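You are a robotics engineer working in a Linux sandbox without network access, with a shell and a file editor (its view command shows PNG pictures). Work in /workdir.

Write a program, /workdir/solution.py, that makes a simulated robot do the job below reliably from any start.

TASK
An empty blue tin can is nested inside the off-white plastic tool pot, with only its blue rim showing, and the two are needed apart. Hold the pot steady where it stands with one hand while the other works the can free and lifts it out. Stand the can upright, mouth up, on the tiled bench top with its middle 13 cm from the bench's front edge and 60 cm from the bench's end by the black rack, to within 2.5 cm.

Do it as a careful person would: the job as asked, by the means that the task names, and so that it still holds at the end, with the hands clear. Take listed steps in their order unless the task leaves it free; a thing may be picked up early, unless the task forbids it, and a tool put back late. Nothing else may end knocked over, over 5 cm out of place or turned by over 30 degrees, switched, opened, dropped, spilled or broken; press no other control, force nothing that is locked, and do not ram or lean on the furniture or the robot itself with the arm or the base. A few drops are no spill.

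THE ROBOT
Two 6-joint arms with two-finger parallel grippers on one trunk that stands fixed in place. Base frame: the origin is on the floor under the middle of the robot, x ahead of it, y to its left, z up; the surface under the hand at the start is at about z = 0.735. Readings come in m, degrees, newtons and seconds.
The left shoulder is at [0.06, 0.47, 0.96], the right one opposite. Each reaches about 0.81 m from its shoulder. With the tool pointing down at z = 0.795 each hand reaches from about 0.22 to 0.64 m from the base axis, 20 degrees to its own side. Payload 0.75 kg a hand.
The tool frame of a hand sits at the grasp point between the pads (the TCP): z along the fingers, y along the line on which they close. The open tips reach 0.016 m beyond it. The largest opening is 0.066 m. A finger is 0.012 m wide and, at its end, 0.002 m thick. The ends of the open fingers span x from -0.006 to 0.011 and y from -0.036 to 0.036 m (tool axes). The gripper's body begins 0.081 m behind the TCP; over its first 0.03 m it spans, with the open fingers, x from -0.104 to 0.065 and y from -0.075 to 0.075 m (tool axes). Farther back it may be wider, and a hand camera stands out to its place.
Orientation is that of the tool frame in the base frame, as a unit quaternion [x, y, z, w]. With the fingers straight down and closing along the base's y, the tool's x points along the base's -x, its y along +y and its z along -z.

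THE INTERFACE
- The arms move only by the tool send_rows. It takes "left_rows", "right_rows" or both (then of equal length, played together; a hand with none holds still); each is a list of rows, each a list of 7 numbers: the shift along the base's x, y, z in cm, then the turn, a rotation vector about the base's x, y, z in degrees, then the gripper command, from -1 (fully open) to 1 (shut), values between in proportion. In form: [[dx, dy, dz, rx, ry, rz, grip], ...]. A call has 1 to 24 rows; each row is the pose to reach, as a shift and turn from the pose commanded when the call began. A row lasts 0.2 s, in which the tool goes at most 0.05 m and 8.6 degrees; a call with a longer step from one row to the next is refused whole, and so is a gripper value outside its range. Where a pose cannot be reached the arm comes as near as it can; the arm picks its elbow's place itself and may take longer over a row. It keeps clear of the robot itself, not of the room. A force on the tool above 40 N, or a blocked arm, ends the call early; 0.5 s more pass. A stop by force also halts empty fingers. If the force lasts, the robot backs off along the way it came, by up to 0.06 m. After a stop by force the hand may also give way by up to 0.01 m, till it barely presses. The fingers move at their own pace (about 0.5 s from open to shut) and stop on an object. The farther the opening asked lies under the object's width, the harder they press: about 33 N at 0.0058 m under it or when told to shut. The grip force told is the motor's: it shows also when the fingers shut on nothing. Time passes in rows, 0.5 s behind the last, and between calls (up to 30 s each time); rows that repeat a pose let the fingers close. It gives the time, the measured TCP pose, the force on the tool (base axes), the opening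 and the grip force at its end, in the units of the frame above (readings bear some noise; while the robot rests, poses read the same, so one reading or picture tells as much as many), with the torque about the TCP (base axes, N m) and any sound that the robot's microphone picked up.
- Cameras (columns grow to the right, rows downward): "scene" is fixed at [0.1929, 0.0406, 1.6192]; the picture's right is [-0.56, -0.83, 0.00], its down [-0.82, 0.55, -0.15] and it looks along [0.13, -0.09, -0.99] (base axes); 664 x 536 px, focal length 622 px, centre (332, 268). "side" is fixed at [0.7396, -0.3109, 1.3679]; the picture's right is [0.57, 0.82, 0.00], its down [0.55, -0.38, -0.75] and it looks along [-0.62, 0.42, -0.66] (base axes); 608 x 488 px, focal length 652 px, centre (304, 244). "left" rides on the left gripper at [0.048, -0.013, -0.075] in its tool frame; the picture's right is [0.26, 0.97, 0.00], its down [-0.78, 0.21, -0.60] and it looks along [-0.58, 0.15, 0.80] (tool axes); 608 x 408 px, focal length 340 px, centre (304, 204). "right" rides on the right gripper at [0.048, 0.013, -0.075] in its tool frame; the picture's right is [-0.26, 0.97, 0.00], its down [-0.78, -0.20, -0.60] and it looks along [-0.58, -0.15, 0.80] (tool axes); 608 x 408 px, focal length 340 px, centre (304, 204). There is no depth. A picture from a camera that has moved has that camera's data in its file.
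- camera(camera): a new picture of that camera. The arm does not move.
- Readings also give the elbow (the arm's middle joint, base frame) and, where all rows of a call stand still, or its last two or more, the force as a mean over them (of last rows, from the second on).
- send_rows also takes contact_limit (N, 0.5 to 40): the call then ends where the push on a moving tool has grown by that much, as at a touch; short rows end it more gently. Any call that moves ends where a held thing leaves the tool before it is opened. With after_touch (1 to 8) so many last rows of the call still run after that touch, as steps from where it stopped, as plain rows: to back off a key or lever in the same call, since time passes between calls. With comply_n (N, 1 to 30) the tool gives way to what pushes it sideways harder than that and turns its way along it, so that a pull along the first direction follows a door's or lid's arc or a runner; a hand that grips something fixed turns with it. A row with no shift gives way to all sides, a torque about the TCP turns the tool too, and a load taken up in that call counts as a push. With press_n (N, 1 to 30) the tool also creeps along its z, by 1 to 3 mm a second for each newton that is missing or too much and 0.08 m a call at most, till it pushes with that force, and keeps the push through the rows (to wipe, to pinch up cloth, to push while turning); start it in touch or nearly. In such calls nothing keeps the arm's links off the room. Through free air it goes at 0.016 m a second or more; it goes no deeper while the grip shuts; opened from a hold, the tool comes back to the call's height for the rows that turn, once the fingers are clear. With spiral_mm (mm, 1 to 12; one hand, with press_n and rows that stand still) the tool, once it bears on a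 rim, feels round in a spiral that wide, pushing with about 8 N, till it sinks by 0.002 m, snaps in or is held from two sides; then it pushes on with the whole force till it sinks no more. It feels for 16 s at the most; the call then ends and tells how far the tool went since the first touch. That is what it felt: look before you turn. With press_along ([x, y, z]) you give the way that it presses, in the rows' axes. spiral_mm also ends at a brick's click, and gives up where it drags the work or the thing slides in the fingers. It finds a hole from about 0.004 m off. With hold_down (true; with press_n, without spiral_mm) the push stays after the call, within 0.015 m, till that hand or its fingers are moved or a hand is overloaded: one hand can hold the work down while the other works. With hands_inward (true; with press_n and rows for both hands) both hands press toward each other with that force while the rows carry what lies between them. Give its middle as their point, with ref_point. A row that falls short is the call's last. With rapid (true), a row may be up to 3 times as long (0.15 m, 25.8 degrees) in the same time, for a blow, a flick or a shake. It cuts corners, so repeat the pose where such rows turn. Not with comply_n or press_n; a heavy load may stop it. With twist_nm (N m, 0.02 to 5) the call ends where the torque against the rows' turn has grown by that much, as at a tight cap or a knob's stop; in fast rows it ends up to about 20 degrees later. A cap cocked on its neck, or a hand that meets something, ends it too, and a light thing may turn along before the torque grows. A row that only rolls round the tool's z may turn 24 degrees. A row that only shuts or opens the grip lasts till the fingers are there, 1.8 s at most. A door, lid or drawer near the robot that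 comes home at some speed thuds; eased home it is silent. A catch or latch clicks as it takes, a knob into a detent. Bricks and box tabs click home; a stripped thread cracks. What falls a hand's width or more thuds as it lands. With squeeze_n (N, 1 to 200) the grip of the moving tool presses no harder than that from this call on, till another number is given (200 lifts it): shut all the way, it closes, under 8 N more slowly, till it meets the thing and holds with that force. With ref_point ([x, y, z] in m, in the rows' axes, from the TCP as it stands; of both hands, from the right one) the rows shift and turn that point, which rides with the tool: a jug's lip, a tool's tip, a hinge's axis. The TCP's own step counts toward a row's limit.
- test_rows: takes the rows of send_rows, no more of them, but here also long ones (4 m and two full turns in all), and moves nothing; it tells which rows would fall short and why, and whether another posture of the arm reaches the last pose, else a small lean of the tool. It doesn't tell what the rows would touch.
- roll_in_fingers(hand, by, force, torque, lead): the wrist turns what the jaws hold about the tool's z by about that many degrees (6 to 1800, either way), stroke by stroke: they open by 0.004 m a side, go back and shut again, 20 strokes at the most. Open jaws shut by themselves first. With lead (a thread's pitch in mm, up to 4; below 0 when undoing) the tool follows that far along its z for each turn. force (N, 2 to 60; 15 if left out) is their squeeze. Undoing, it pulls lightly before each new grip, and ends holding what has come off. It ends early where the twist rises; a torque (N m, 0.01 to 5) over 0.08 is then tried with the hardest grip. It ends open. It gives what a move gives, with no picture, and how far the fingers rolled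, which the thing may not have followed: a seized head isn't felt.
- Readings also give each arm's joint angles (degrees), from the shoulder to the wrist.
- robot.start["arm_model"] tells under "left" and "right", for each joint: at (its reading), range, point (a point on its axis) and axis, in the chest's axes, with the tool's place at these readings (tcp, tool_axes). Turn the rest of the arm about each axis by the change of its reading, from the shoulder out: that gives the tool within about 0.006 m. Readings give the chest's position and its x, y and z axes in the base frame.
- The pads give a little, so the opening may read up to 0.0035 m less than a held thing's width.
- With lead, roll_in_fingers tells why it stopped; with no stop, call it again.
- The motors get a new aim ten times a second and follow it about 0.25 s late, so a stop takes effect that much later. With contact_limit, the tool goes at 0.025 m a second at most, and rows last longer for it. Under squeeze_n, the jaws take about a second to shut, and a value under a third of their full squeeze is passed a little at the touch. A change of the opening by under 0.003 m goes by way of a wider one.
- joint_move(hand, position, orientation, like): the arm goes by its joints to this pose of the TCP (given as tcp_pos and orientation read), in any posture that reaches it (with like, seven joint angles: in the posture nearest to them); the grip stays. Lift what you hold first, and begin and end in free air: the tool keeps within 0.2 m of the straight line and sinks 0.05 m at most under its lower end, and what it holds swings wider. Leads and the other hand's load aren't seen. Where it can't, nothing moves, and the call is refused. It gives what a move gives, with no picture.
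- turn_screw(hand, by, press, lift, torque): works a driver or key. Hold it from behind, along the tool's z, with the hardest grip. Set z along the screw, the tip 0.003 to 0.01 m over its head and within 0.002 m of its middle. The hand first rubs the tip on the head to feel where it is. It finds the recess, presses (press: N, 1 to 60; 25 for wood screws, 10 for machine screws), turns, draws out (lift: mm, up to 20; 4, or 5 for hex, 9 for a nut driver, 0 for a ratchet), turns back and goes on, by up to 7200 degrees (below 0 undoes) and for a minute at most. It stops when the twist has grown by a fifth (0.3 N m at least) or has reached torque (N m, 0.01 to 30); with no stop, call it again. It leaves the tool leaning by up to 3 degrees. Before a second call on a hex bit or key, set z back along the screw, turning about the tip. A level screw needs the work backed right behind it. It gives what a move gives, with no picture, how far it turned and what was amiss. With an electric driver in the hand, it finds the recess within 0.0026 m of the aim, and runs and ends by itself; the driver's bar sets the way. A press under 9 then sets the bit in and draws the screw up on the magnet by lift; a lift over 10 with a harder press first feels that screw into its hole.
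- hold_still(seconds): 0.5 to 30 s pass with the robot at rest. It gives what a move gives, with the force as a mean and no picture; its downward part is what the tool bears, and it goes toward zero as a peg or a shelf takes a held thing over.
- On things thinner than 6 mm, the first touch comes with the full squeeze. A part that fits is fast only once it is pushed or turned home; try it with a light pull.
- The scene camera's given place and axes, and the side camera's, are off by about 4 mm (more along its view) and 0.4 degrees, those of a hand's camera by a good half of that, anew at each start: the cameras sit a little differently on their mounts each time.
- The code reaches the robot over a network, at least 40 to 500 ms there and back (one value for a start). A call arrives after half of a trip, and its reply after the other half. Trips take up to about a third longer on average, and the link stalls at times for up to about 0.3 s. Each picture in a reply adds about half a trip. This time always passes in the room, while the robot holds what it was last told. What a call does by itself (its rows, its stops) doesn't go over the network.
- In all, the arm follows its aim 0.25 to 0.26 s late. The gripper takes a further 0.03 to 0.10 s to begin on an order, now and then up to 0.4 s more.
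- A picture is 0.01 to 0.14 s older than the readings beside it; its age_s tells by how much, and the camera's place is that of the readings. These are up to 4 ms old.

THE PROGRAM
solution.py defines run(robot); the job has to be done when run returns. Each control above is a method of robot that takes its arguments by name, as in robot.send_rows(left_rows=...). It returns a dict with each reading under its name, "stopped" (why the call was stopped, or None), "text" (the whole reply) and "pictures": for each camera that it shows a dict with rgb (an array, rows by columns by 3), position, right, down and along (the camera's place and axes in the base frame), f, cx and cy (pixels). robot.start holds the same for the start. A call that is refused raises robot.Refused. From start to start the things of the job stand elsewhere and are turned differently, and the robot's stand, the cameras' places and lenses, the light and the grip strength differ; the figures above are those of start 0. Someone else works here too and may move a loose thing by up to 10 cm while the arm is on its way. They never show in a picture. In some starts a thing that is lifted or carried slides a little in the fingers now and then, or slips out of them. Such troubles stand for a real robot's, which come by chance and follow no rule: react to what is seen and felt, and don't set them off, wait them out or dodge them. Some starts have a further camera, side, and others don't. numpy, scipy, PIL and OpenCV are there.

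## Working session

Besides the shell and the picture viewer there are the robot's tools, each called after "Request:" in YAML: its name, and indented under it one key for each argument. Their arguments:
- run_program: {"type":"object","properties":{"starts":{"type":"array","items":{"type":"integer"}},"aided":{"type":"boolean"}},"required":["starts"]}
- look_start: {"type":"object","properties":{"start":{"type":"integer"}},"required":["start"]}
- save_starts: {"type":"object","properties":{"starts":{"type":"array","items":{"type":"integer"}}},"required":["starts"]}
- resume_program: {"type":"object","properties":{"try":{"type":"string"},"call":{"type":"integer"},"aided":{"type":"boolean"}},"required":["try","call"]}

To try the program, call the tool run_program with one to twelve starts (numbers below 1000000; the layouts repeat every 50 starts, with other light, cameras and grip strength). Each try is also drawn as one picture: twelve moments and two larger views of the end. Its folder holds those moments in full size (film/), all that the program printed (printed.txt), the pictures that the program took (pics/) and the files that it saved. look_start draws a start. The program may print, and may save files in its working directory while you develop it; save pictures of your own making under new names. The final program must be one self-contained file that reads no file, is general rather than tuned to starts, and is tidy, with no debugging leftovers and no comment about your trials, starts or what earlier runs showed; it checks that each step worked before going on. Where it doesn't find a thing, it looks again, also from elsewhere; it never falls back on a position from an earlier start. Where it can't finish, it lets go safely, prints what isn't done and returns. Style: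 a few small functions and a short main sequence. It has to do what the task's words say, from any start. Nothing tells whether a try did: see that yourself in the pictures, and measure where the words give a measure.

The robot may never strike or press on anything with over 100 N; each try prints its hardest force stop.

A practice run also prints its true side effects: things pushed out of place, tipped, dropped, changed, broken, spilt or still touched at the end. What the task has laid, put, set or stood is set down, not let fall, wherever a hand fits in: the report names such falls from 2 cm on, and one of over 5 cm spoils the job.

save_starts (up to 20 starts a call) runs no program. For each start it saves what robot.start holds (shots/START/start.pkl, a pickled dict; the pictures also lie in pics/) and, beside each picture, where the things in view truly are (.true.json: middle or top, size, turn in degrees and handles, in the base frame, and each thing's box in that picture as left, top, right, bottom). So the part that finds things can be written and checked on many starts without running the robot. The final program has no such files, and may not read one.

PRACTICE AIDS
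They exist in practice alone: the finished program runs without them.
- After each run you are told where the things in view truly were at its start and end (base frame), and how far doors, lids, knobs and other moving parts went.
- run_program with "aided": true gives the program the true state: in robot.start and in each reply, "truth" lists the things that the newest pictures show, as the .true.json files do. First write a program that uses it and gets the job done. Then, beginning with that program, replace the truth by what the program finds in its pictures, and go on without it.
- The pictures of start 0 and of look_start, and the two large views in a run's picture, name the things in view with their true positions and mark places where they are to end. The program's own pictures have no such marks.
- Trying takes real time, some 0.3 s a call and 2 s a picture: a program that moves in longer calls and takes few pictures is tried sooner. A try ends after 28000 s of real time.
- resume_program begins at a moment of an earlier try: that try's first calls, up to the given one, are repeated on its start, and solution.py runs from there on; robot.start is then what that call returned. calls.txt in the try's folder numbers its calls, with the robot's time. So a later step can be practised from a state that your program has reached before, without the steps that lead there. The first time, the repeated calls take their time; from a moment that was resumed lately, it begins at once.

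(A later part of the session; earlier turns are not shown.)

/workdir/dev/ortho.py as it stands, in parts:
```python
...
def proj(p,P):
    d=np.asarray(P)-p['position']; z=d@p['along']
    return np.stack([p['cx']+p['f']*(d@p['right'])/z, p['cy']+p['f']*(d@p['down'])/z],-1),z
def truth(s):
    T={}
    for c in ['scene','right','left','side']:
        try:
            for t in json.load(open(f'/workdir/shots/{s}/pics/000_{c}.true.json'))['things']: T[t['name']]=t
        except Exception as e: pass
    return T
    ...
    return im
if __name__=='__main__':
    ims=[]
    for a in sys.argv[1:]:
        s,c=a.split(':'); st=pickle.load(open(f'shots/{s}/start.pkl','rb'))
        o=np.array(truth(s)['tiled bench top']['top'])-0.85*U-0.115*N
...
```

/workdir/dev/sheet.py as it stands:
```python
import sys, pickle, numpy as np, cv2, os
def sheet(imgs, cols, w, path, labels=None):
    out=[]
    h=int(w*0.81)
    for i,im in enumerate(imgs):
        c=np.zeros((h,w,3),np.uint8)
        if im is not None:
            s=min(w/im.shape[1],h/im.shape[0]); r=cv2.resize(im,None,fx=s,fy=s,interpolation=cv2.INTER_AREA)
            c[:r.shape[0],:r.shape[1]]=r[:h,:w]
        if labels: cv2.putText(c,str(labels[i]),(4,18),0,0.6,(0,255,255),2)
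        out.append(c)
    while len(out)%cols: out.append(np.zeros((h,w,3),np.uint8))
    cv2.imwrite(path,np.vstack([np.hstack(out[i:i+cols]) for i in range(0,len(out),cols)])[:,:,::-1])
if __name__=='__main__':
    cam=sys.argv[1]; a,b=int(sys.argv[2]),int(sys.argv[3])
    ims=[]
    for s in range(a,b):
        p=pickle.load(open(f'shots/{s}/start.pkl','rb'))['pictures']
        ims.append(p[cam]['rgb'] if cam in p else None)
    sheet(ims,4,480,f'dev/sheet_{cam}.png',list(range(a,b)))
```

View /workdir/dev/a.png

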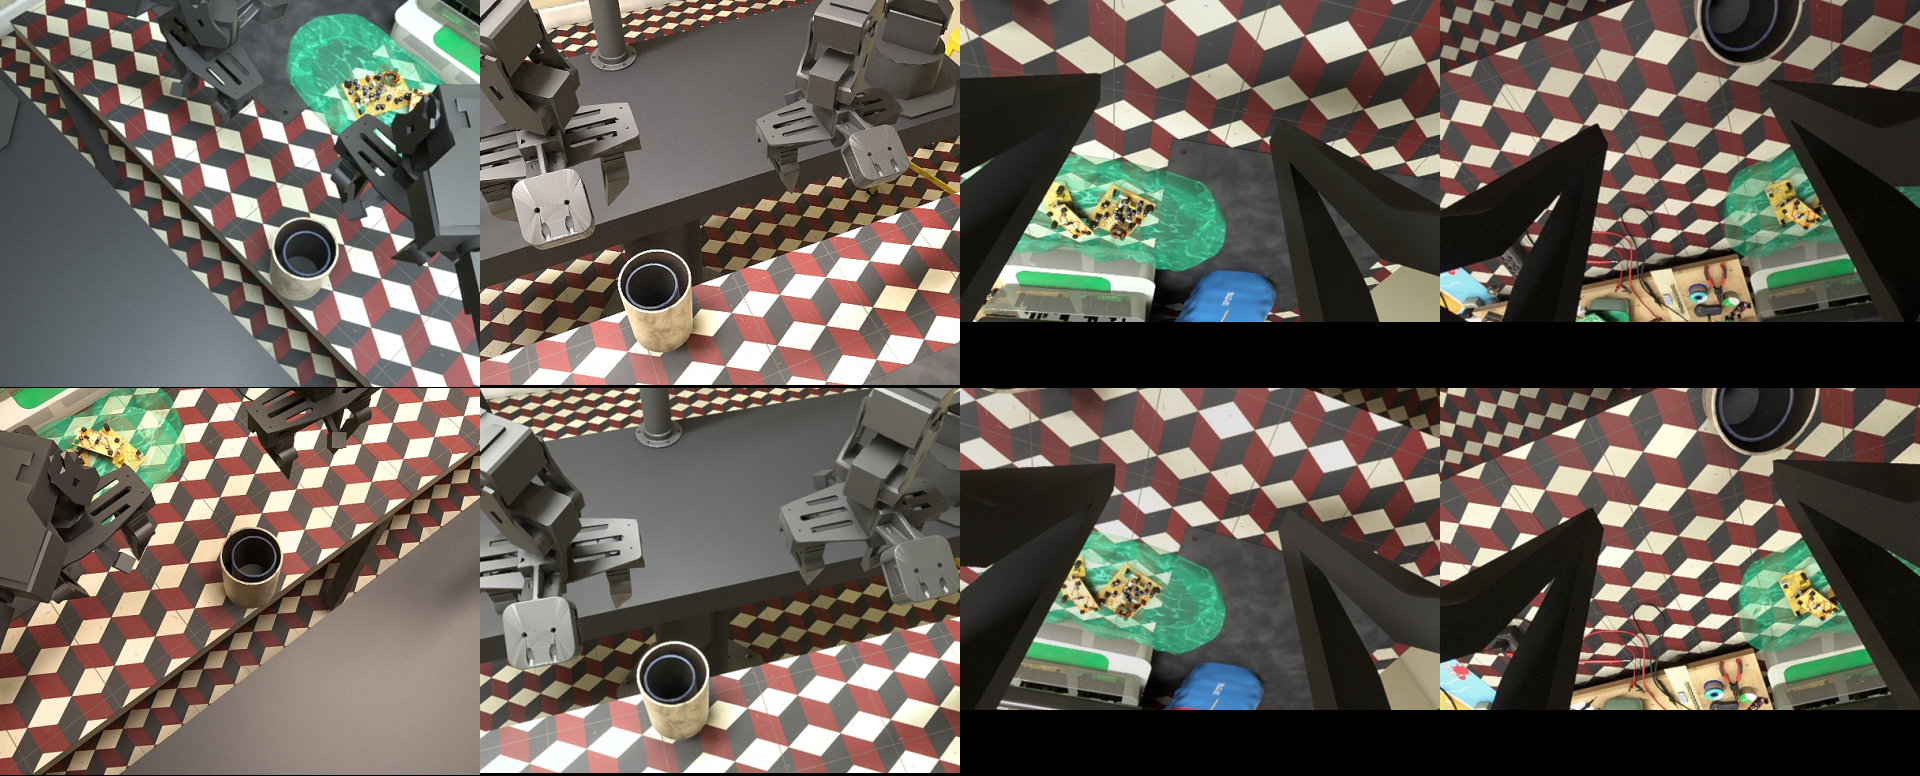

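```bash
cd /workdir; cat > dev/base.py <<'E'
import time, pickle
import numpy as np, cv2
from scipy.spatial.transform import Rotation as Rot
from scipy.optimize import least_squares
UP=np.array([0,0,1.0])
def heading(a): return np.array([np.cos(a),np.sin(a),0.0])
def tool_axes(az,tilt,flip=True):
    z=np.sin(tilt)*heading(az)-np.cos(tilt)*UP
    y=heading(az+np.pi/2)*(-1 if flip else 1)
    return np.column_stack([np.cross(y,z),y,z])
def fk(m,q):
    R=np.eye(3); t=np.zeros(3)
    for a,p,d in zip(m['axis'],m['point'],np.radians(np.array(q)-m['at'])):
        r=Rot.from_rotvec(np.array(a)*d).as_matrix(); p=np.array(p)
        t=t+R@(p-r@p); R=R@r
    return R@m['tcp']+t+[0,0,0.96], R@np.array(m['tool_axes']).T
def ik(m,p,R,seeds):
    lo,hi=np.array(m['range']).T; hi=hi+1e-3; out=[]
    def res(q):
        a,b=fk(m,q); return np.r_[a-p,0.2*Rot.from_matrix(b@R.T).as_rotvec()]
    for s in seeds:
        r=least_squares(res,np.clip(s,lo,hi),bounds=(lo,hi),max_nfev=60)
        out.append((np.linalg.norm(r.fun),r.x))
    return out
LOG=[]
class Arm:
    def __init__(s,bot,name): s.bot=bot; s.name=name; s.grip=-1.0; s.model=bot.robot.start['arm_model'][name]
    @property
    def pos(s): return np.array(s.bot.last[s.name+'_tcp_pos'])
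    @property
    def R(s): return Rot.from_quat(s.bot.last[s.name+'_orientation']).as_matrix()
    @property
    def q(s): return np.array(s.bot.last[s.name+'_joint angles'])
    @property
    def gap(s): return s.bot.last[s.name+'_finger_gap']
    def jump(s,p,R,like=None):
        kw={} if like is None else dict(like=[float(x) for x in like])
        return s.bot.call('joint_move',hand=s.name,position=[float(x) for x in p],orientation=Rot.from_matrix(R).as_quat().tolist(),**kw)
    def shift(s,d=(0,0,0),rv=(0,0,0),gap=None,speed=0.025,still=1,**kw):
        d=np.array(d,float); rv=np.array(rv,float)
        if gap is not None: s.grip=float(np.clip(1-2*gap/0.066,-1,1))
        n=int(max(1,np.ceil(np.linalg.norm(d)/speed),np.ceil(np.linalg.norm(rv)/7)))
        rows=[[*(d*100*k/n),*(rv*k/n),s.grip] for k in list(range(1,n+1))+[n]*still]
        return s.bot.call('send_rows',**{s.name+'_rows':np.array(rows).tolist()},**kw)
    def goto(s,p,R=None,**kw):
        rv=np.zeros(3) if R is None else Rot.from_matrix(R@s.R.T).as_rotvec(degrees=True)
        return s.shift(np.array(p)-s.pos,rv,**kw)
class Bot:
    def __init__(s,robot):
        s.robot=robot; s.last=dict(robot.start); s.left=Arm(s,'left'); s.right=Arm(s,'right'); s.n=0
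    def call(s,name,**kw):
        r=getattr(s.robot,name)(**kw); s.n+=1
        if name!='test_rows': s.last.update({k:v for k,v in r.items() if k!='pictures'})
        LOG.append((name,kw,r)); return r
    def pic(s,cam): return s.call('camera',camera=cam)['pictures'][cam]
    def say(s,tag,arm):
        l=s.last; n=arm.name
        print(s.n,tag,'t',l['clock'],l[n+'_tcp_pos'],'q',l[n+'_joint angles'],'F',l[n+'_wrist_force'],'gap',l[n+'_finger_gap'],l[n+'_gripper_force'],l['stopped'])
    def thing(s,name):
        return next(t for t in s.last['truth'] if t['name']==name)
def dump(): pickle.dump(LOG,open('log.pkl','wb'))
E
cat > dev/e1.py <<'E'
def run(robot):
    b=Bot(robot); L,R=b.left,b.right
    try:
        print(robot.start.get('truth'))
        r=R.shift((0,-0.1,0.1)); print(r.keys(),r['text'],list(r.get('pictures',{})))
        r=b.call('camera',camera='scene'); print(r.keys(),r['text'])
        # show left gripper to the scene camera, lying flat
        p=np.array([0.45,0.05,1.25]); Rm=tool_axes(-0.8,np.pi/2,False)
        r=L.jump(p,Rm); print(r['text'])
        b.pic('scene'); b.pic('left')
        L.shift(gap=0.0,still=4); b.pic('scene'); b.pic('left')
        L.shift(rv=heading(-0.8)*90); b.say('roll',L); b.pic('scene')
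        L.shift(rv=heading(-0.8)*80,gap=0.02); b.say('roll',L); b.pic('scene'); b.pic('left')
        r=b.call('test_rows',left_rows=[[5*i,-5*i,-5*i,0,0,0,0] for i in range(1,7)]); print(r)
    finally: dump()
E
cat dev/base.py dev/e1.py > solution.py
```

```text
(no output)
```

Request:
run_program:
  starts: [0]
  aided: true

```text
start 0: the program ran to its end; ended at 18 s after 14 calls; force stops 0; side effects: none; picture: runs/006_start0/film.png
truly, at the start (base frame, m): white tool pot middle [0.438, -0.099, 0.798], turned -45.0 degrees; blue tool can middle [0.442, -0.103, 0.794], turned -45.0 degrees; tiled bench top top [0.813, -0.389, 0.735], turned -45.0 degrees; green carrier bag middle [0.581, 0.209, 0.762]; brown scrap board middle [0.58, 0.24, 0.746], turned -70.0 degrees; yellow scrap board middle [0.651, 0.195, 0.758], turned -13.0 degrees; key scrap board middle [0.651, 0.163, 0.746], turned -35.0 degrees
truly, at the end (base frame, m): white tool pot middle [0.438, -0.099, 0.798], turned -45.0 degrees; blue tool can middle [0.442, -0.103, 0.794], turned -45.0 degrees; tiled bench top top [0.813, -0.389, 0.735], turned -45.0 degrees
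: [0.001, 1.0, 0.005, -0.004]
left_wrist_force: [4.0, -4.7, 3.6]
left_torque: [0.24, 0.24, -0.02]
left_finger_gap: 0.066
left_gripper_force: 0.1
left_joint angles: [54.0, 27.7, 0.0, 56.0, 0.1, 97.1, 53.9]
left_elbow: [0.1729, 0.315, 1.1979]
right_tcp_pos: [0.3847, -0.2647, 1.0412]
right_orientation: [0.0, 1.0, -0.011, -0.016]
right_wrist_force: [0.3, 0.2, -8.3]
right_torque: [0.18, -0.33, -0.04]
right_finger_gap: 0.066
right_gripper_force: 0.0
right_joint angles: [32.4, 6.3, 0.0, 85.8, -0.1, 90.2, 32.3]
right_elbow: [0.138, -0.4211, 1.2518]
right joints allow a turn about the tool's z of: [140.0, -200.0]
chest position: [0.0001, 0.0, 0.9601]
chest axes: [[1.0, 0.0, 0.0], [0.0, 1.0, 0.0], [0.0, 0.0, 1.0]] []
dict_keys(['stopped', 'text', 'taken', 'truth', 'pictures']) taken
clock: 5.4
left_tcp_pos: [0.4558, 0.04, 1.2256]
left_orientation: [0.285, 0.664, -0.273, 0.635]
left_wrist_force: [15.4, -10.7, -1.9]
left_torque: [0.18, 0.24, -0.32]
left_finger_gap: 0.066
left_gripper_force: 0.1
left_joint angles: [47.8, 5.0, 0.0, 88.6, 53.0, -1.7, -52.9]
left_elbow: [0.117, 0.4072, 1.2539]
right_tcp_pos: [0.3852, -0.2647, 1.0425]
right_orientation: [0.0, 1.0, -0.01, -0.014]
right_wrist_force: [1.9, 3.0, -6.5]
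right_torque: [0.15, -0.28, -0.01]
right_finger_gap: 0.066
right_gripper_force: 0.1
right_joint angles: [32.4, 6.2, 0.0, 85.6, -0.1, 90.2, 32.3]
right_elbow: [0.137, -0.421, 1.2519]
chest position: [0.0001, 0.0, 0.9601]
chest axes: [[1.0, 0.0, 0.0], [0.0, 1.0, 0.0], [0.0, 0.0, 1.0]]
9 roll t 12.9 [0.4559, 0.0418, 1.225] q [47.7, 4.8, 0.0, 89.1, 42.2, -2.0, -132.3] F [12.0, -8.8, -0.6] gap 0.0 25.8 None
11 roll t 16.5 [0.4578, 0.044, 1.226] q [47.0, 4.7, 0.0, 89.1, 9.5, -1.3, -176.1] F [5.4, -6.2, -3.4] gap 0.02 0.0 None
{'stopped': None, 'text': 'left hand would fall short: row 4, 5, 6 (row 4: the arm is stretched; short by 0.077 m and 0.0 degrees; no clear posture reaches the last pose from here)', 'left hand would fall short': 'row 4, 5, 6 (row 4: the arm is stretched; short by 0.077 m and 0.0 degrees; no clear posture reaches the last pose from here)', 'truth': [{'name': 'white tool pot', 'centre': [0.438, -0.099, 0.798], 'size': [0.094, 0.092, 0.125], 'yaw': -45.0, 'tilt': 0, 'foot_top_z': [0.735, 0.86]}, {'name': 'blue tool can', 'centre': [0.442, -0.103, 0.794], 'size': [0.068, 0.068, 0.11], 'yaw': -45.0, 'tilt': 0, 'foot_top_z': [0.739, 0.849]}, {'name': 'tiled bench top', 'top': [0.813, -0.389, 0.735], 'size': [1.7, 0.23], 'yaw': -45.0}], 'pictures': {}}
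```

```bash
cd /workdir; ls runs/006_start0 runs/006_start0/pics; cat runs/006_start0/calls.txt; head -c 2500 runs/006_start0/printed.txt; python3 - <<'E'
import sys,pickle; sys.path.insert(0,'dev')
from sheet import sheet
L=pickle.load(open('runs/006_start0/log.pkl','rb'))
ims=[p['rgb'] for n,k,r in L for c,p in r.get('pictures',{}).items()]
sheet(ims,3,640,'dev/a.png',list(range(len(ims))))
E
```

```text
runs/006_start0:
calls.txt
film
film.png
log.pkl
pics
printed.txt
solution.py

runs/006_start0/pics:
000_left.json
000_left.png
000_right.json
000_right.png
000_scene.json
000_scene.png
000_side.json
000_side.png
002_scene.json
002_scene.png
004_scene.json
004_scene.png
005_left.json
005_left.png
007_scene.json
007_scene.png
008_left.json
008_left.png
010_scene.json
010_scene.png
012_scene.json
012_scene.png
013_left.json
013_left.png
1 2.1 s send_rows
2 2.4 s camera
3 5.4 s joint_move
4 5.7 s camera
5 6.2 s camera
6 8.5 s send_rows
7 8.8 s camera
8 9.2 s camera
9 12.9 s send_rows
10 13.1 s camera
11 16.5 s send_rows
12 16.7 s camera
13 17.2 s camera
14 17.6 s test_rows
[{'name': 'white tool pot', 'centre': [0.438, -0.099, 0.798], 'size': [0.094, 0.092, 0.125], 'yaw': -45.0, 'tilt': 0, 'foot_top_z': [0.735, 0.86]}, {'name': 'blue tool can', 'centre': [0.442, -0.103, 0.794], 'size': [0.068, 0.068, 0.11], 'yaw': -45.0, 'tilt': 0, 'foot_top_z': [0.739, 0.849]}, {'name': 'tiled bench top', 'top': [0.813, -0.389, 0.735], 'size': [1.7, 0.23], 'yaw': -45.0}, {'name': 'green carrier bag', 'centre': [0.581, 0.209, 0.762], 'corners': [[0.763, 0.158, 0.771], [0.529, 0.389, 0.768], [0.4, 0.26, 0.773], [0.632, 0.026, 0.768]], 'top_z': 0.809}, {'name': 'brown scrap board', 'centre': [0.58, 0.24, 0.746], 'size': [0.085, 0.12, 0.018], 'yaw': -70.0, 'tilt': 0, 'foot_top_z': [0.737, 0.754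]}, {'name': 'yellow scrap board', 'centre': [0.651, 0.195, 0.758], 'size': [0.04, 0.085, 0.008], 'yaw': -13.0, 'tilt': 0, 'foot_top_z': [0.754, 0.762]}, {'name': 'key scrap board', 'centre': [0.651, 0.163, 0.746], 'size': [0.05, 0.11, 0.018], 'yaw': -35.0, 'tilt': 0, 'foot_top_z': [0.737, 0.754]}]
dict_keys(['stopped', 'text', 'clock', 'left_tcp_pos', 'left_orientation', 'left_wrist_force', 'left_torque', 'left_finger_gap', 'left_gripper_force', 'left_joint angles', 'left_elbow', 'right_tcp_pos', 'right_orientation', 'right_wrist_force', 'right_torque', 'right_finger_gap', 'right_gripper_force', 'right_joint angles', 'right_elbow', "right joints allow a turn about the tool's z of", 'chest position', 'chest axes', 'truth', 'pictures']) clock: 2.1
left_tcp_pos: [0.346, 0.0751, 1.0313]
left_orientation: [0.001, 1.0, 0.005, -0.004]
left_wrist_force: [4.0, -4.7, 3.6]
left_torque: [0.24, 0.24, -0.02]
left_finger_gap: 0.066
left_gripper_force: 0.1
left_joint angles: [54.0, 27.7, 0.0, 56.0, 0.1, 97.1, 53.9]
left_elbow: [0.1729, 0.315, 1.1979]
right_tcp_pos: [0.3847, -0.2647, 1.0412]
right_orientation: [0.0, 1.0, -0.011, -0.016]
right_wrist_force: [0.3, 0.2, -8.3]
right_torque: [0.18, -0.33, -0.04]
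right_finger_gap: 0.066
right_gripper_force: 0.0
right_joint angles: [32.4, 6.3, 0.0, 85.8, -0.1, 90.2, 32.3]
right_elbow: [0.138, -0.4211, 1.2518]
right joints allow a turn about the tool's z of: [140.0, -200.0]
chest position: [0.0001, 0.0, 0.9601]
chest axes: [[1.0, 0.0, 0.0], [0.0, 1.0, 0.0], [0.0, 0.0, 1.0]] []
dict_keys(['stopped', 'text', 'taken', 'truth', 'pictures']) taken
clock: 5.4
left_tcp_pos: [0.4558, 0.04, 1.2256]
left_orientation: [0.285, 0.664, -0.273, 0.635]
left_wrist_force: [15.4, -10.7, -1.9]
left_torque: [0.18, 0.24, -0.32]
left_finger_gap: 0.066
l
```

View /workdir/dev/a.png

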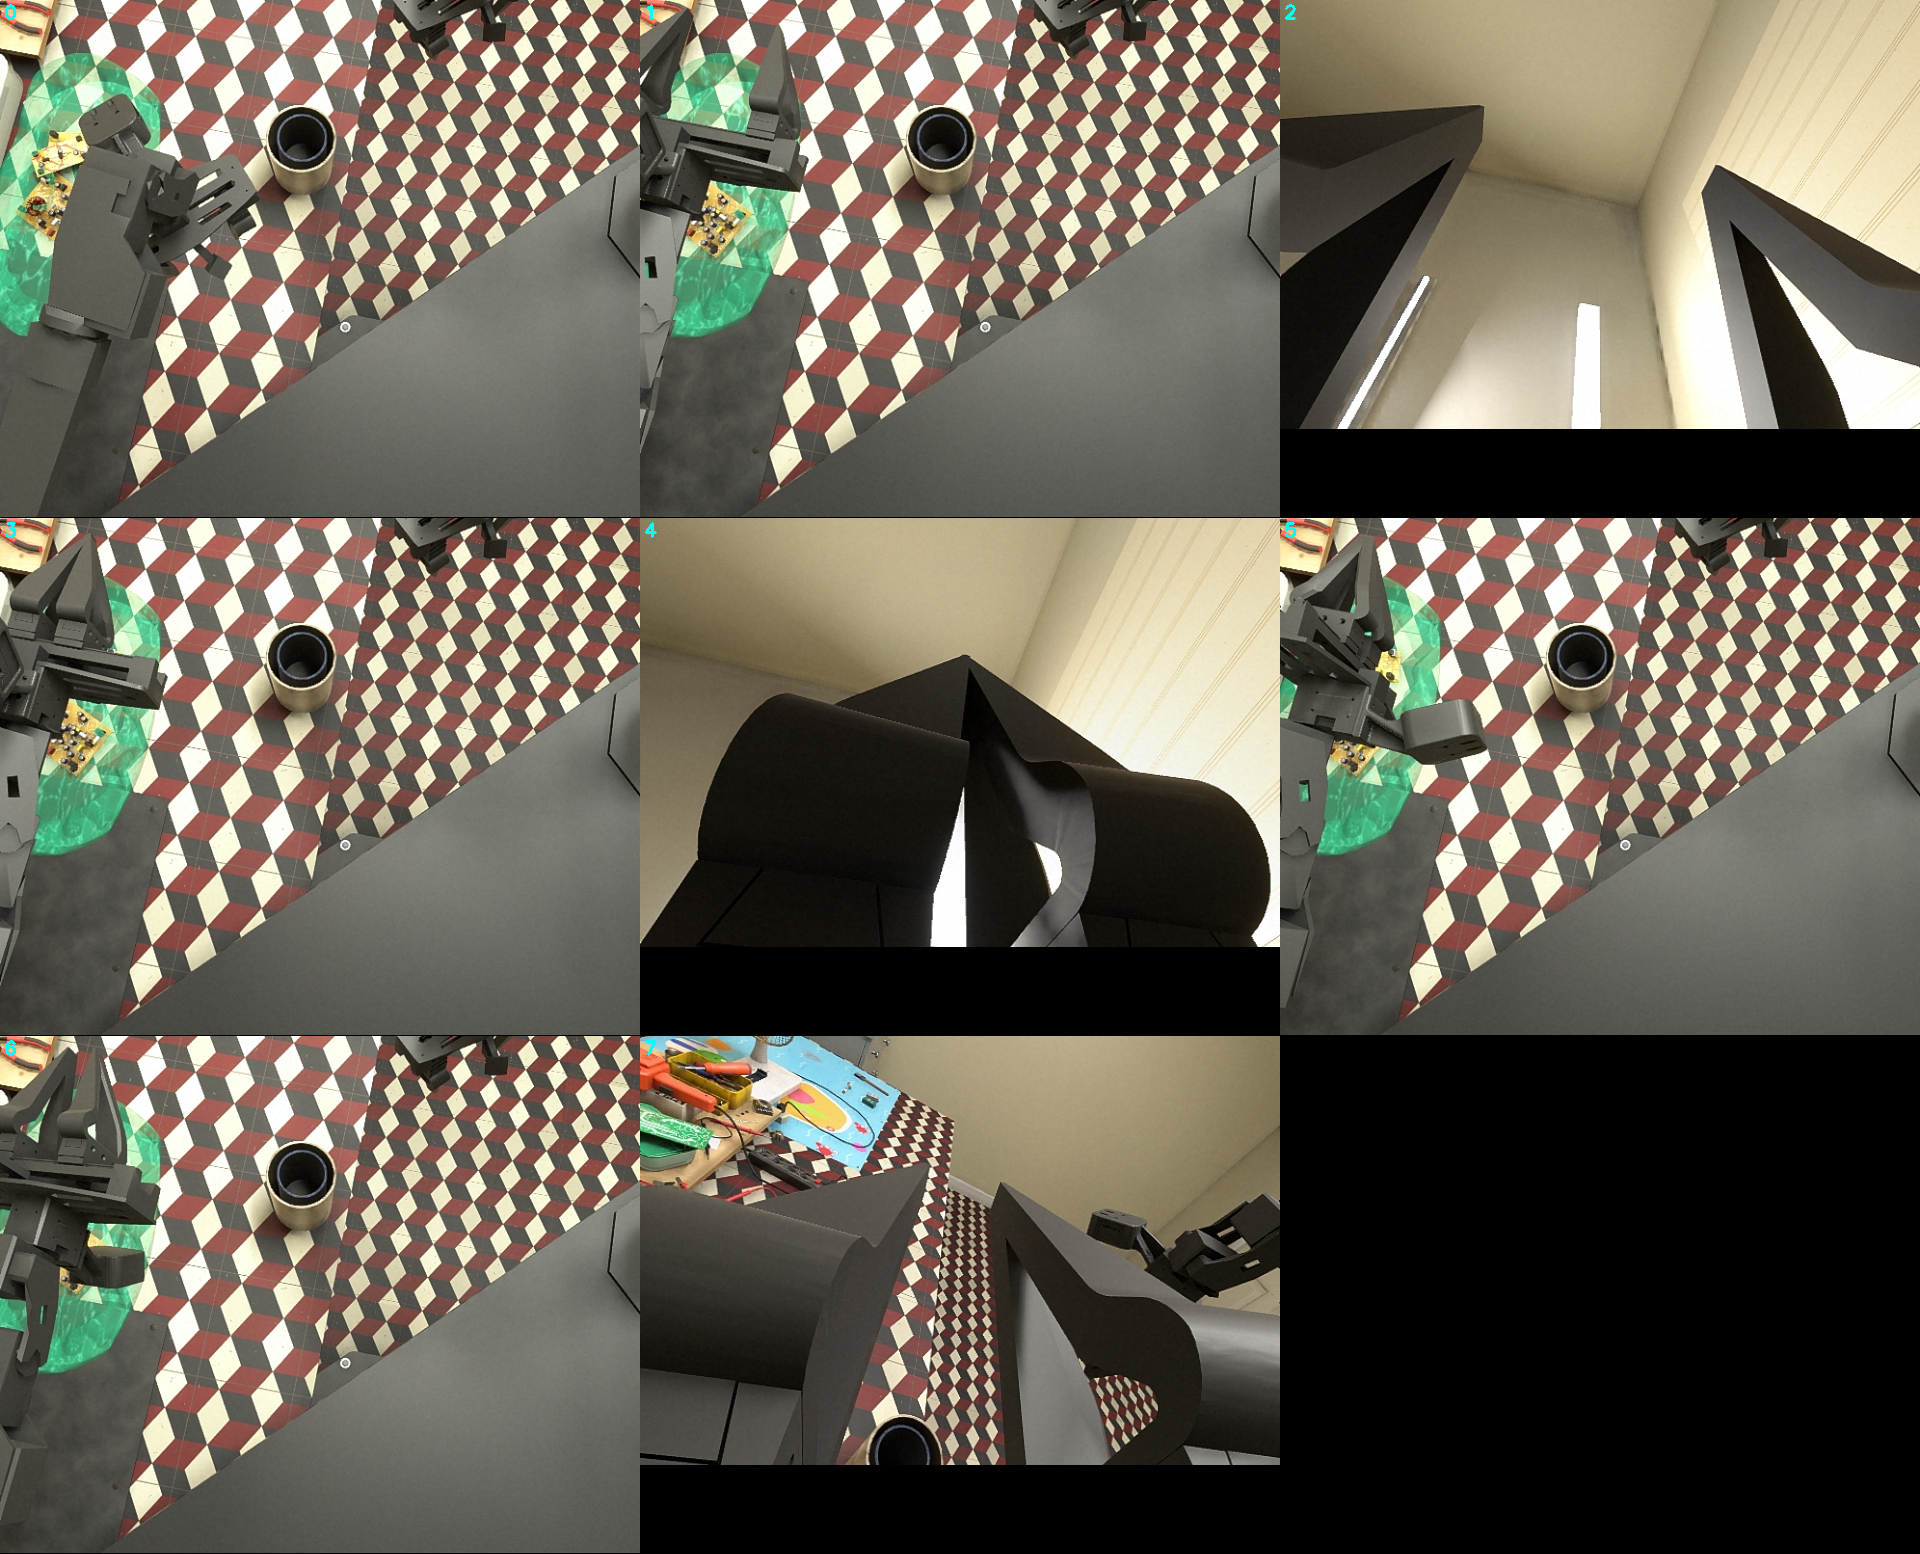

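View /workdir/runs/006_start0/film.png

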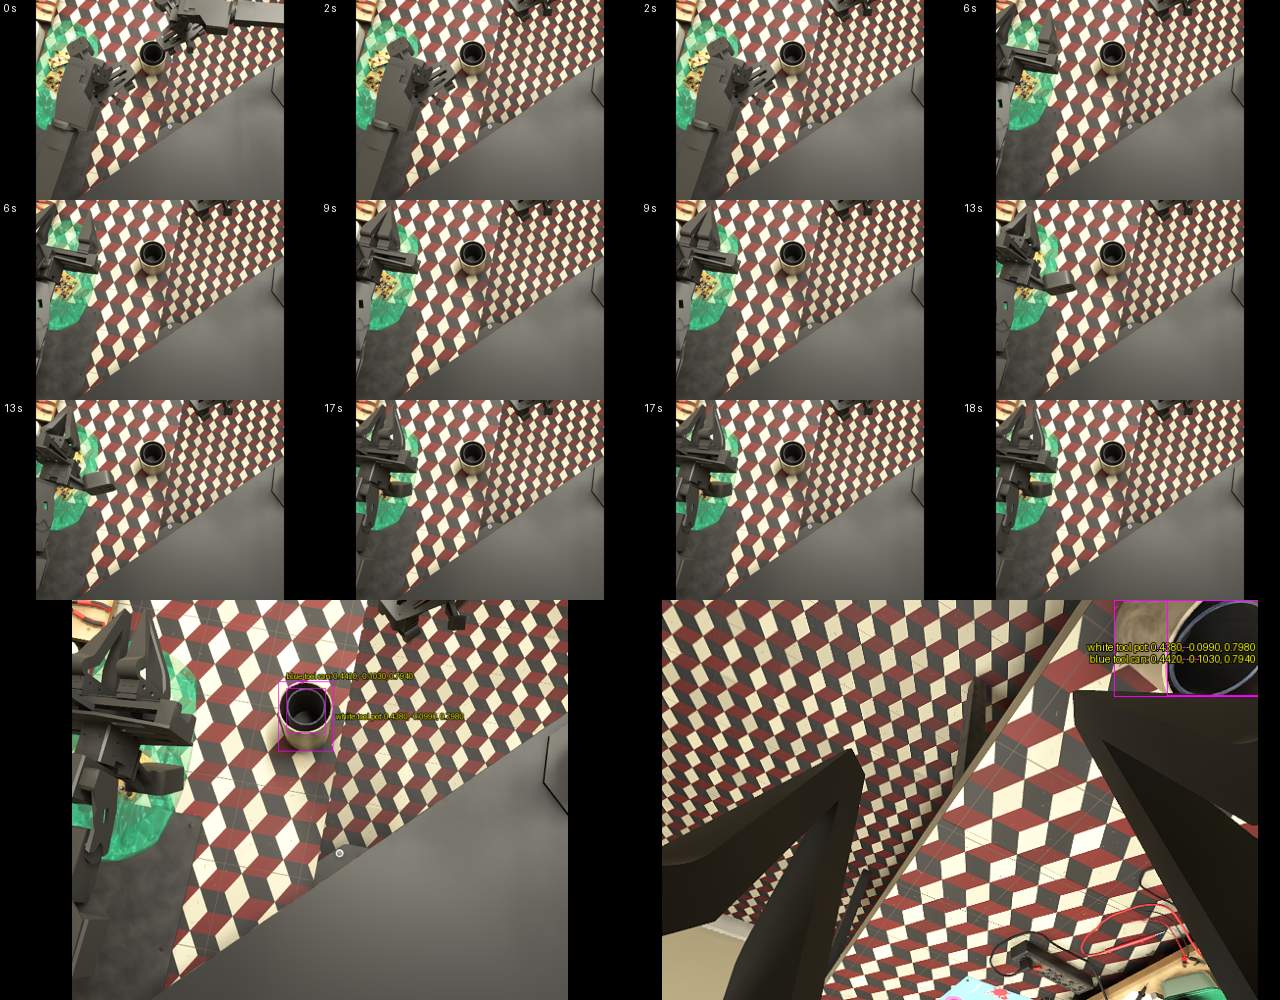

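```bash
cd /workdir; cat > dev/e2.py <<'E'
def run(robot):
    b=Bot(robot); L,R=b.left,b.right
    try:
        R.shift((0,-0.2,0.1))
        c=robot.start['pictures']['scene']
        az=-0.95
        p=c['position']+c['along']*0.33+heading(az)*0.05; Rm=tool_axes(az,np.pi/2,False)
        L.jump(p,Rm); L.shift(gap=0.012,still=3); b.say('a',L)
        b.pic('scene'); b.pic('left')
        L.shift(rv=heading(az)*90); b.say('roll',L); b.pic('scene')
        L.shift(rv=heading(az)*-180); b.say('roll',L); b.pic('scene')
        L.shift(rv=heading(az)*-80); b.say('roll',L); b.pic('scene')
    finally: dump()
E
cat dev/base.py dev/e2.py > solution.py
```

```text
(no output)
```

Request:
run_program:
  starts: [1]
  aided: true

```text
start 1: the program crashed; ended at 10 s after 8 calls; force stops 0; side effects: none; picture: runs/007_start1/film.png
truly, at the start (base frame, m): white tool pot middle [0.434, -0.033, 0.798], turned -45.0 degrees; blue tool can middle [0.438, -0.036, 0.794], turned -45.0 degrees; tiled bench top top [0.813, -0.318, 0.735], turned -45.0 degrees; green carrier bag middle [0.581, 0.279, 0.762]; brown scrap board middle [0.58, 0.311, 0.746], turned -70.0 degrees; yellow scrap board middle [0.651, 0.266, 0.758], turned -13.0 degrees; key scrap board middle [0.651, 0.233, 0.746], turned -35.0 degrees
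truly, at the end (base frame, m): white tool pot middle [0.434, -0.033, 0.798], turned -45.0 degrees; blue tool can middle [0.438, -0.036, 0.794], turned -45.0 degrees; tiled bench top top [0.813, -0.318, 0.735], turned -45.0 degrees
3 a t 6.7 [0.3519, -0.0681, 1.2554] q [65.0, 11.0, 0.0, 74.5, -54.9, 13.3, 53.9] F [3.9, -1.8, -5.9] gap 0.0117 0.1 None
6 roll t 10.3 [0.35, -0.0681, 1.2571] q [65.2, 10.9, 0.0, 74.4, -54.7, 13.2, -36.1] F [3.9, -8.3, -3.1] gap 0.0117 0.1 None
Traceback (most recent call last):
  File "solution.py", line 72, in run
    L.shift(rv=heading(az)*-180); b.say('roll',L); b.pic('scene')
    ~~~~~~~^^^^^^^^^^^^^^^^^^^^^
  File "solution.py", line 44, in shift
    return s.bot.call('send_rows',**{s.name+'_rows':np.array(rows).tolist()},**kw)
           ~~~~~~~~~~^^^^^^^^^^^^^^^^^^^^^^^^^^^^^^^^^^^^^^^^^^^^^^^^^^^^^^^^^^^^^
  File "solution.py", line 52, in call
    r=getattr(s.robot,name)(**kw); s.n+=1
Refused: the rows must be a list of 1 to 24 entries
```

```bash
cd /workdir; python3 - <<'E'
import sys,pickle,glob,numpy as np,cv2; sys.path.insert(0,'dev')
from ortho import proj
from scipy.spatial.transform import Rotation as Rot
L=pickle.load(open(sorted(glob.glob('runs/*_start1/log.pkl'))[-1],'rb'))
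ims=[]
for n,k,r in L:
    if 'left_tcp_pos' in r: p=np.array(r['left_tcp_pos']); R=Rot.from_quat(r['left_orientation']).as_matrix()
    if 'scene' in r.get('pictures',{}):
        c=r['pictures']['scene']; ax=0 if abs(R[2,1])>0.7 else 1
        a=np.arange(-0.12,0.12,0.0003); z=np.arange(0.04,-0.2,-0.0003)
        P=p+a[None,:,None]*R[:,ax]+z[:,None,None]*R[:,2]
        q,_=proj(c,P); im=cv2.remap(c['rgb'],q[...,0].astype('f4'),q[...,1].astype('f4'),cv2.INTER_CUBIC)
        im=(255*(im/255)**0.6).astype('u1')
        for t in np.arange(-0.2,0.12,0.02):
            x=int((t+0.12)/0.0003); y=int((0.04-t)/0.0003)
            cv2.line(im,(x,0),(x,799),(0,255,255),1); cv2.line(im,(0,y),(799,y),(0,255,255),1)
            cv2.putText(im,'%d'%round(t*1000),(x+2,12),0,0.4,(0,0,255)); cv2.putText(im,'%d'%round(t*1000),(2,y-2),0,0.4,(0,0,255))
        ims.append(im); print(ax)
cv2.imwrite('dev/a.png',np.vstack([np.hstack(ims[:2]),np.hstack(ims[2:4])])[:,:,::-1])
E
```

```text
1
0Traceback (most recent call last):
  File "<stdin>", line 19, in <module>
    return _nx.concatenate(arrs, 1, dtype=dtype, casting=casting)
           ~~~~~~~~~~~~~~~^^^^^^^^^^^^^^^^^^^^^^^^^^^^^^^^^^^^^^^
ValueError: need at least one array to concatenate
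```

View /workdir/dev/a.png

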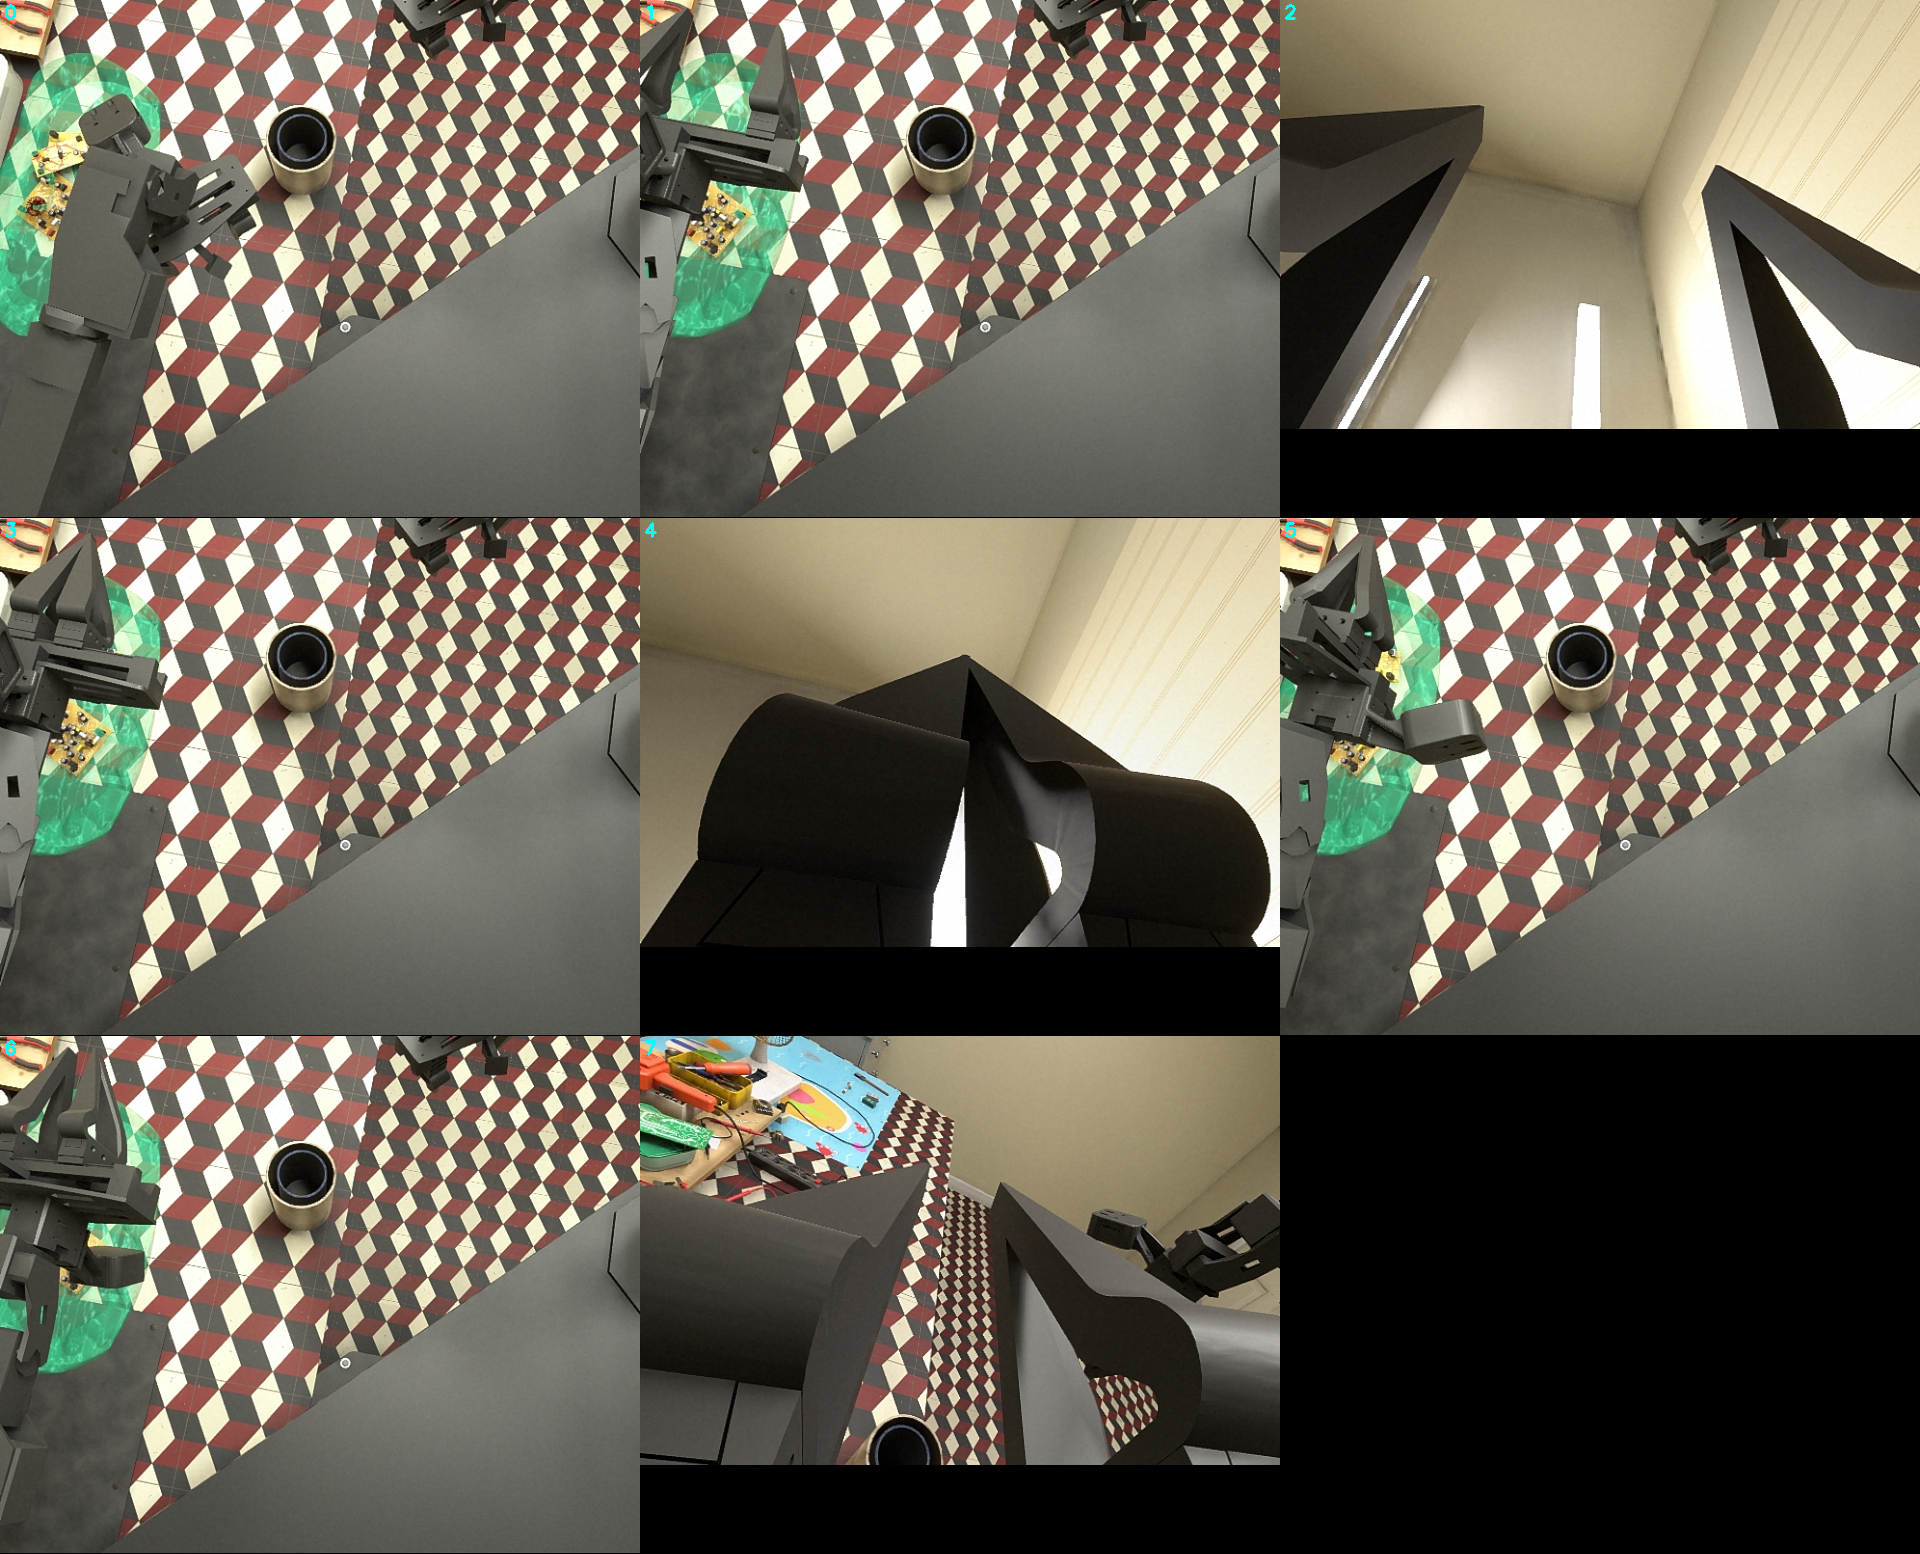

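```bash
cd /workdir; python3 - <<'E'
import sys,pickle,glob,numpy as np,cv2; sys.path.insert(0,'dev')
from ortho import proj
from scipy.spatial.transform import Rotation as Rot
L=pickle.load(open(sorted(glob.glob('runs/*_start1/log.pkl'))[-1],'rb'))
ims=[]
for n,k,r in L:
    if 'left_tcp_pos' in r: p=np.array(r['left_tcp_pos']); R=Rot.from_quat(r['left_orientation']).as_matrix()
    if 'scene' in r.get('pictures',{}):
        c=r['pictures']['scene']; ax=0 if abs(R[2,1])>0.7 else 1
        a=np.arange(-0.12,0.12,0.0003); z=np.arange(0.04,-0.2,-0.0003)
        P=p+a[None,:,None]*R[:,ax]+z[:,None,None]*R[:,2]
        q,_=proj(c,P); im=cv2.remap(c['rgb'],q[...,0].astype('f4'),q[...,1].astype('f4'),cv2.INTER_CUBIC)
        im=(255*(im/255)**0.8).astype('u1')
        for t in np.arange(-0.2,0.12,0.02):
            x=int((t+0.12)/0.0003); y=int((0.04-t)/0.0003)
            cv2.line(im,(x,0),(x,799),(0,255,255),1); cv2.line(im,(0,y),(799,y),(0,255,255),1)
            cv2.putText(im,'%d'%round(t*1000),(x+2,12),0,0.4,(0,0,255)); cv2.putText(im,'%d'%round(t*1000),(2,y-2),0,0.4,(0,0,255))
        ims.append(im); print(ax)
cv2.imwrite('dev/a.png',np.hstack(ims[:2])[:,:,::-1])
E
```

```text
1
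0
```

View /workdir/dev/a.png

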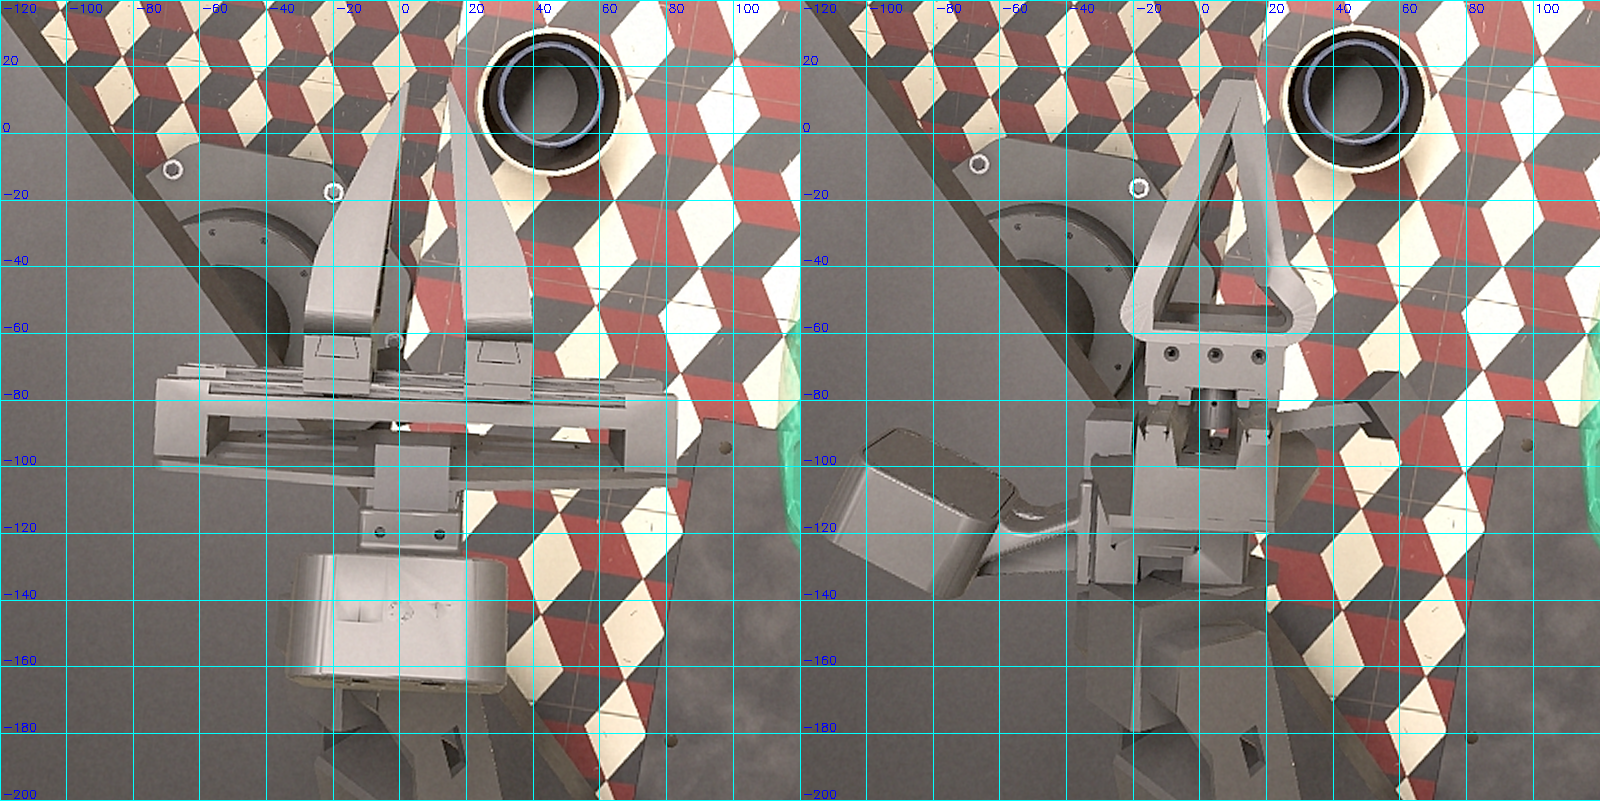

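```bash
cd /workdir; cat > dev/mosaic.py <<'E'
import sys,os; sys.path.insert(0,'dev')
from ortho import *
def frame(s):
    t=truth(s)['tiled bench top']; a=np.radians(t['yaw']); u=np.array([np.cos(a),np.sin(a),0]); n=np.array([-u[1],u[0],0])
    return np.array(t['top'])-0.85*u-0.115*n,u,n
if __name__=='__main__':
    res=0.001; u=np.arange(-0.5,1.0,res); n=np.arange(1.0,-0.1,-res); st=[]
    for s in range(50):
        o,U,N=frame(s); P=o+u[None,:,None]*U+n[:,None,None]*N
        S=pickle.load(open(f'shots/{s}/start.pkl','rb'))
        for c in ('scene','side'):
            p=S['pictures'][c]; q,d=proj(p,P); q[d<0]=-5
            im=cv2.remap(p['rgb'],q[...,0].astype('f4')-.5,q[...,1].astype('f4')-.5,cv2.INTER_LINEAR)
            st.append(im)
    st=np.array(st); ok=st.max(-1)>0
    m=(st.sum(0,dtype='f4')/np.maximum(ok.sum(0),1)[...,None]).astype('u1')
    np.save('dev/mosaic.npy',m)
    for a in np.arange(-1,1.1,0.1):
        x=int(round((a+0.5)/res)); y=int(round((1.0-a)/res))
        cv2.line(m,(x,0),(x,1100),(0,255,255)); cv2.putText(m,f'{a:.1f}',(x+2,22),0,0.45,(0,255,255))
        cv2.line(m,(0,y),(1500,y),(0,255,255)); cv2.putText(m,f'{a:.1f}',(10,y-3),0,0.45,(0,255,255))
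    cv2.imwrite('dev/a.png',m[:,:,::-1])
E
python3 dev/mosaic.py
```

```text
(no output)
```

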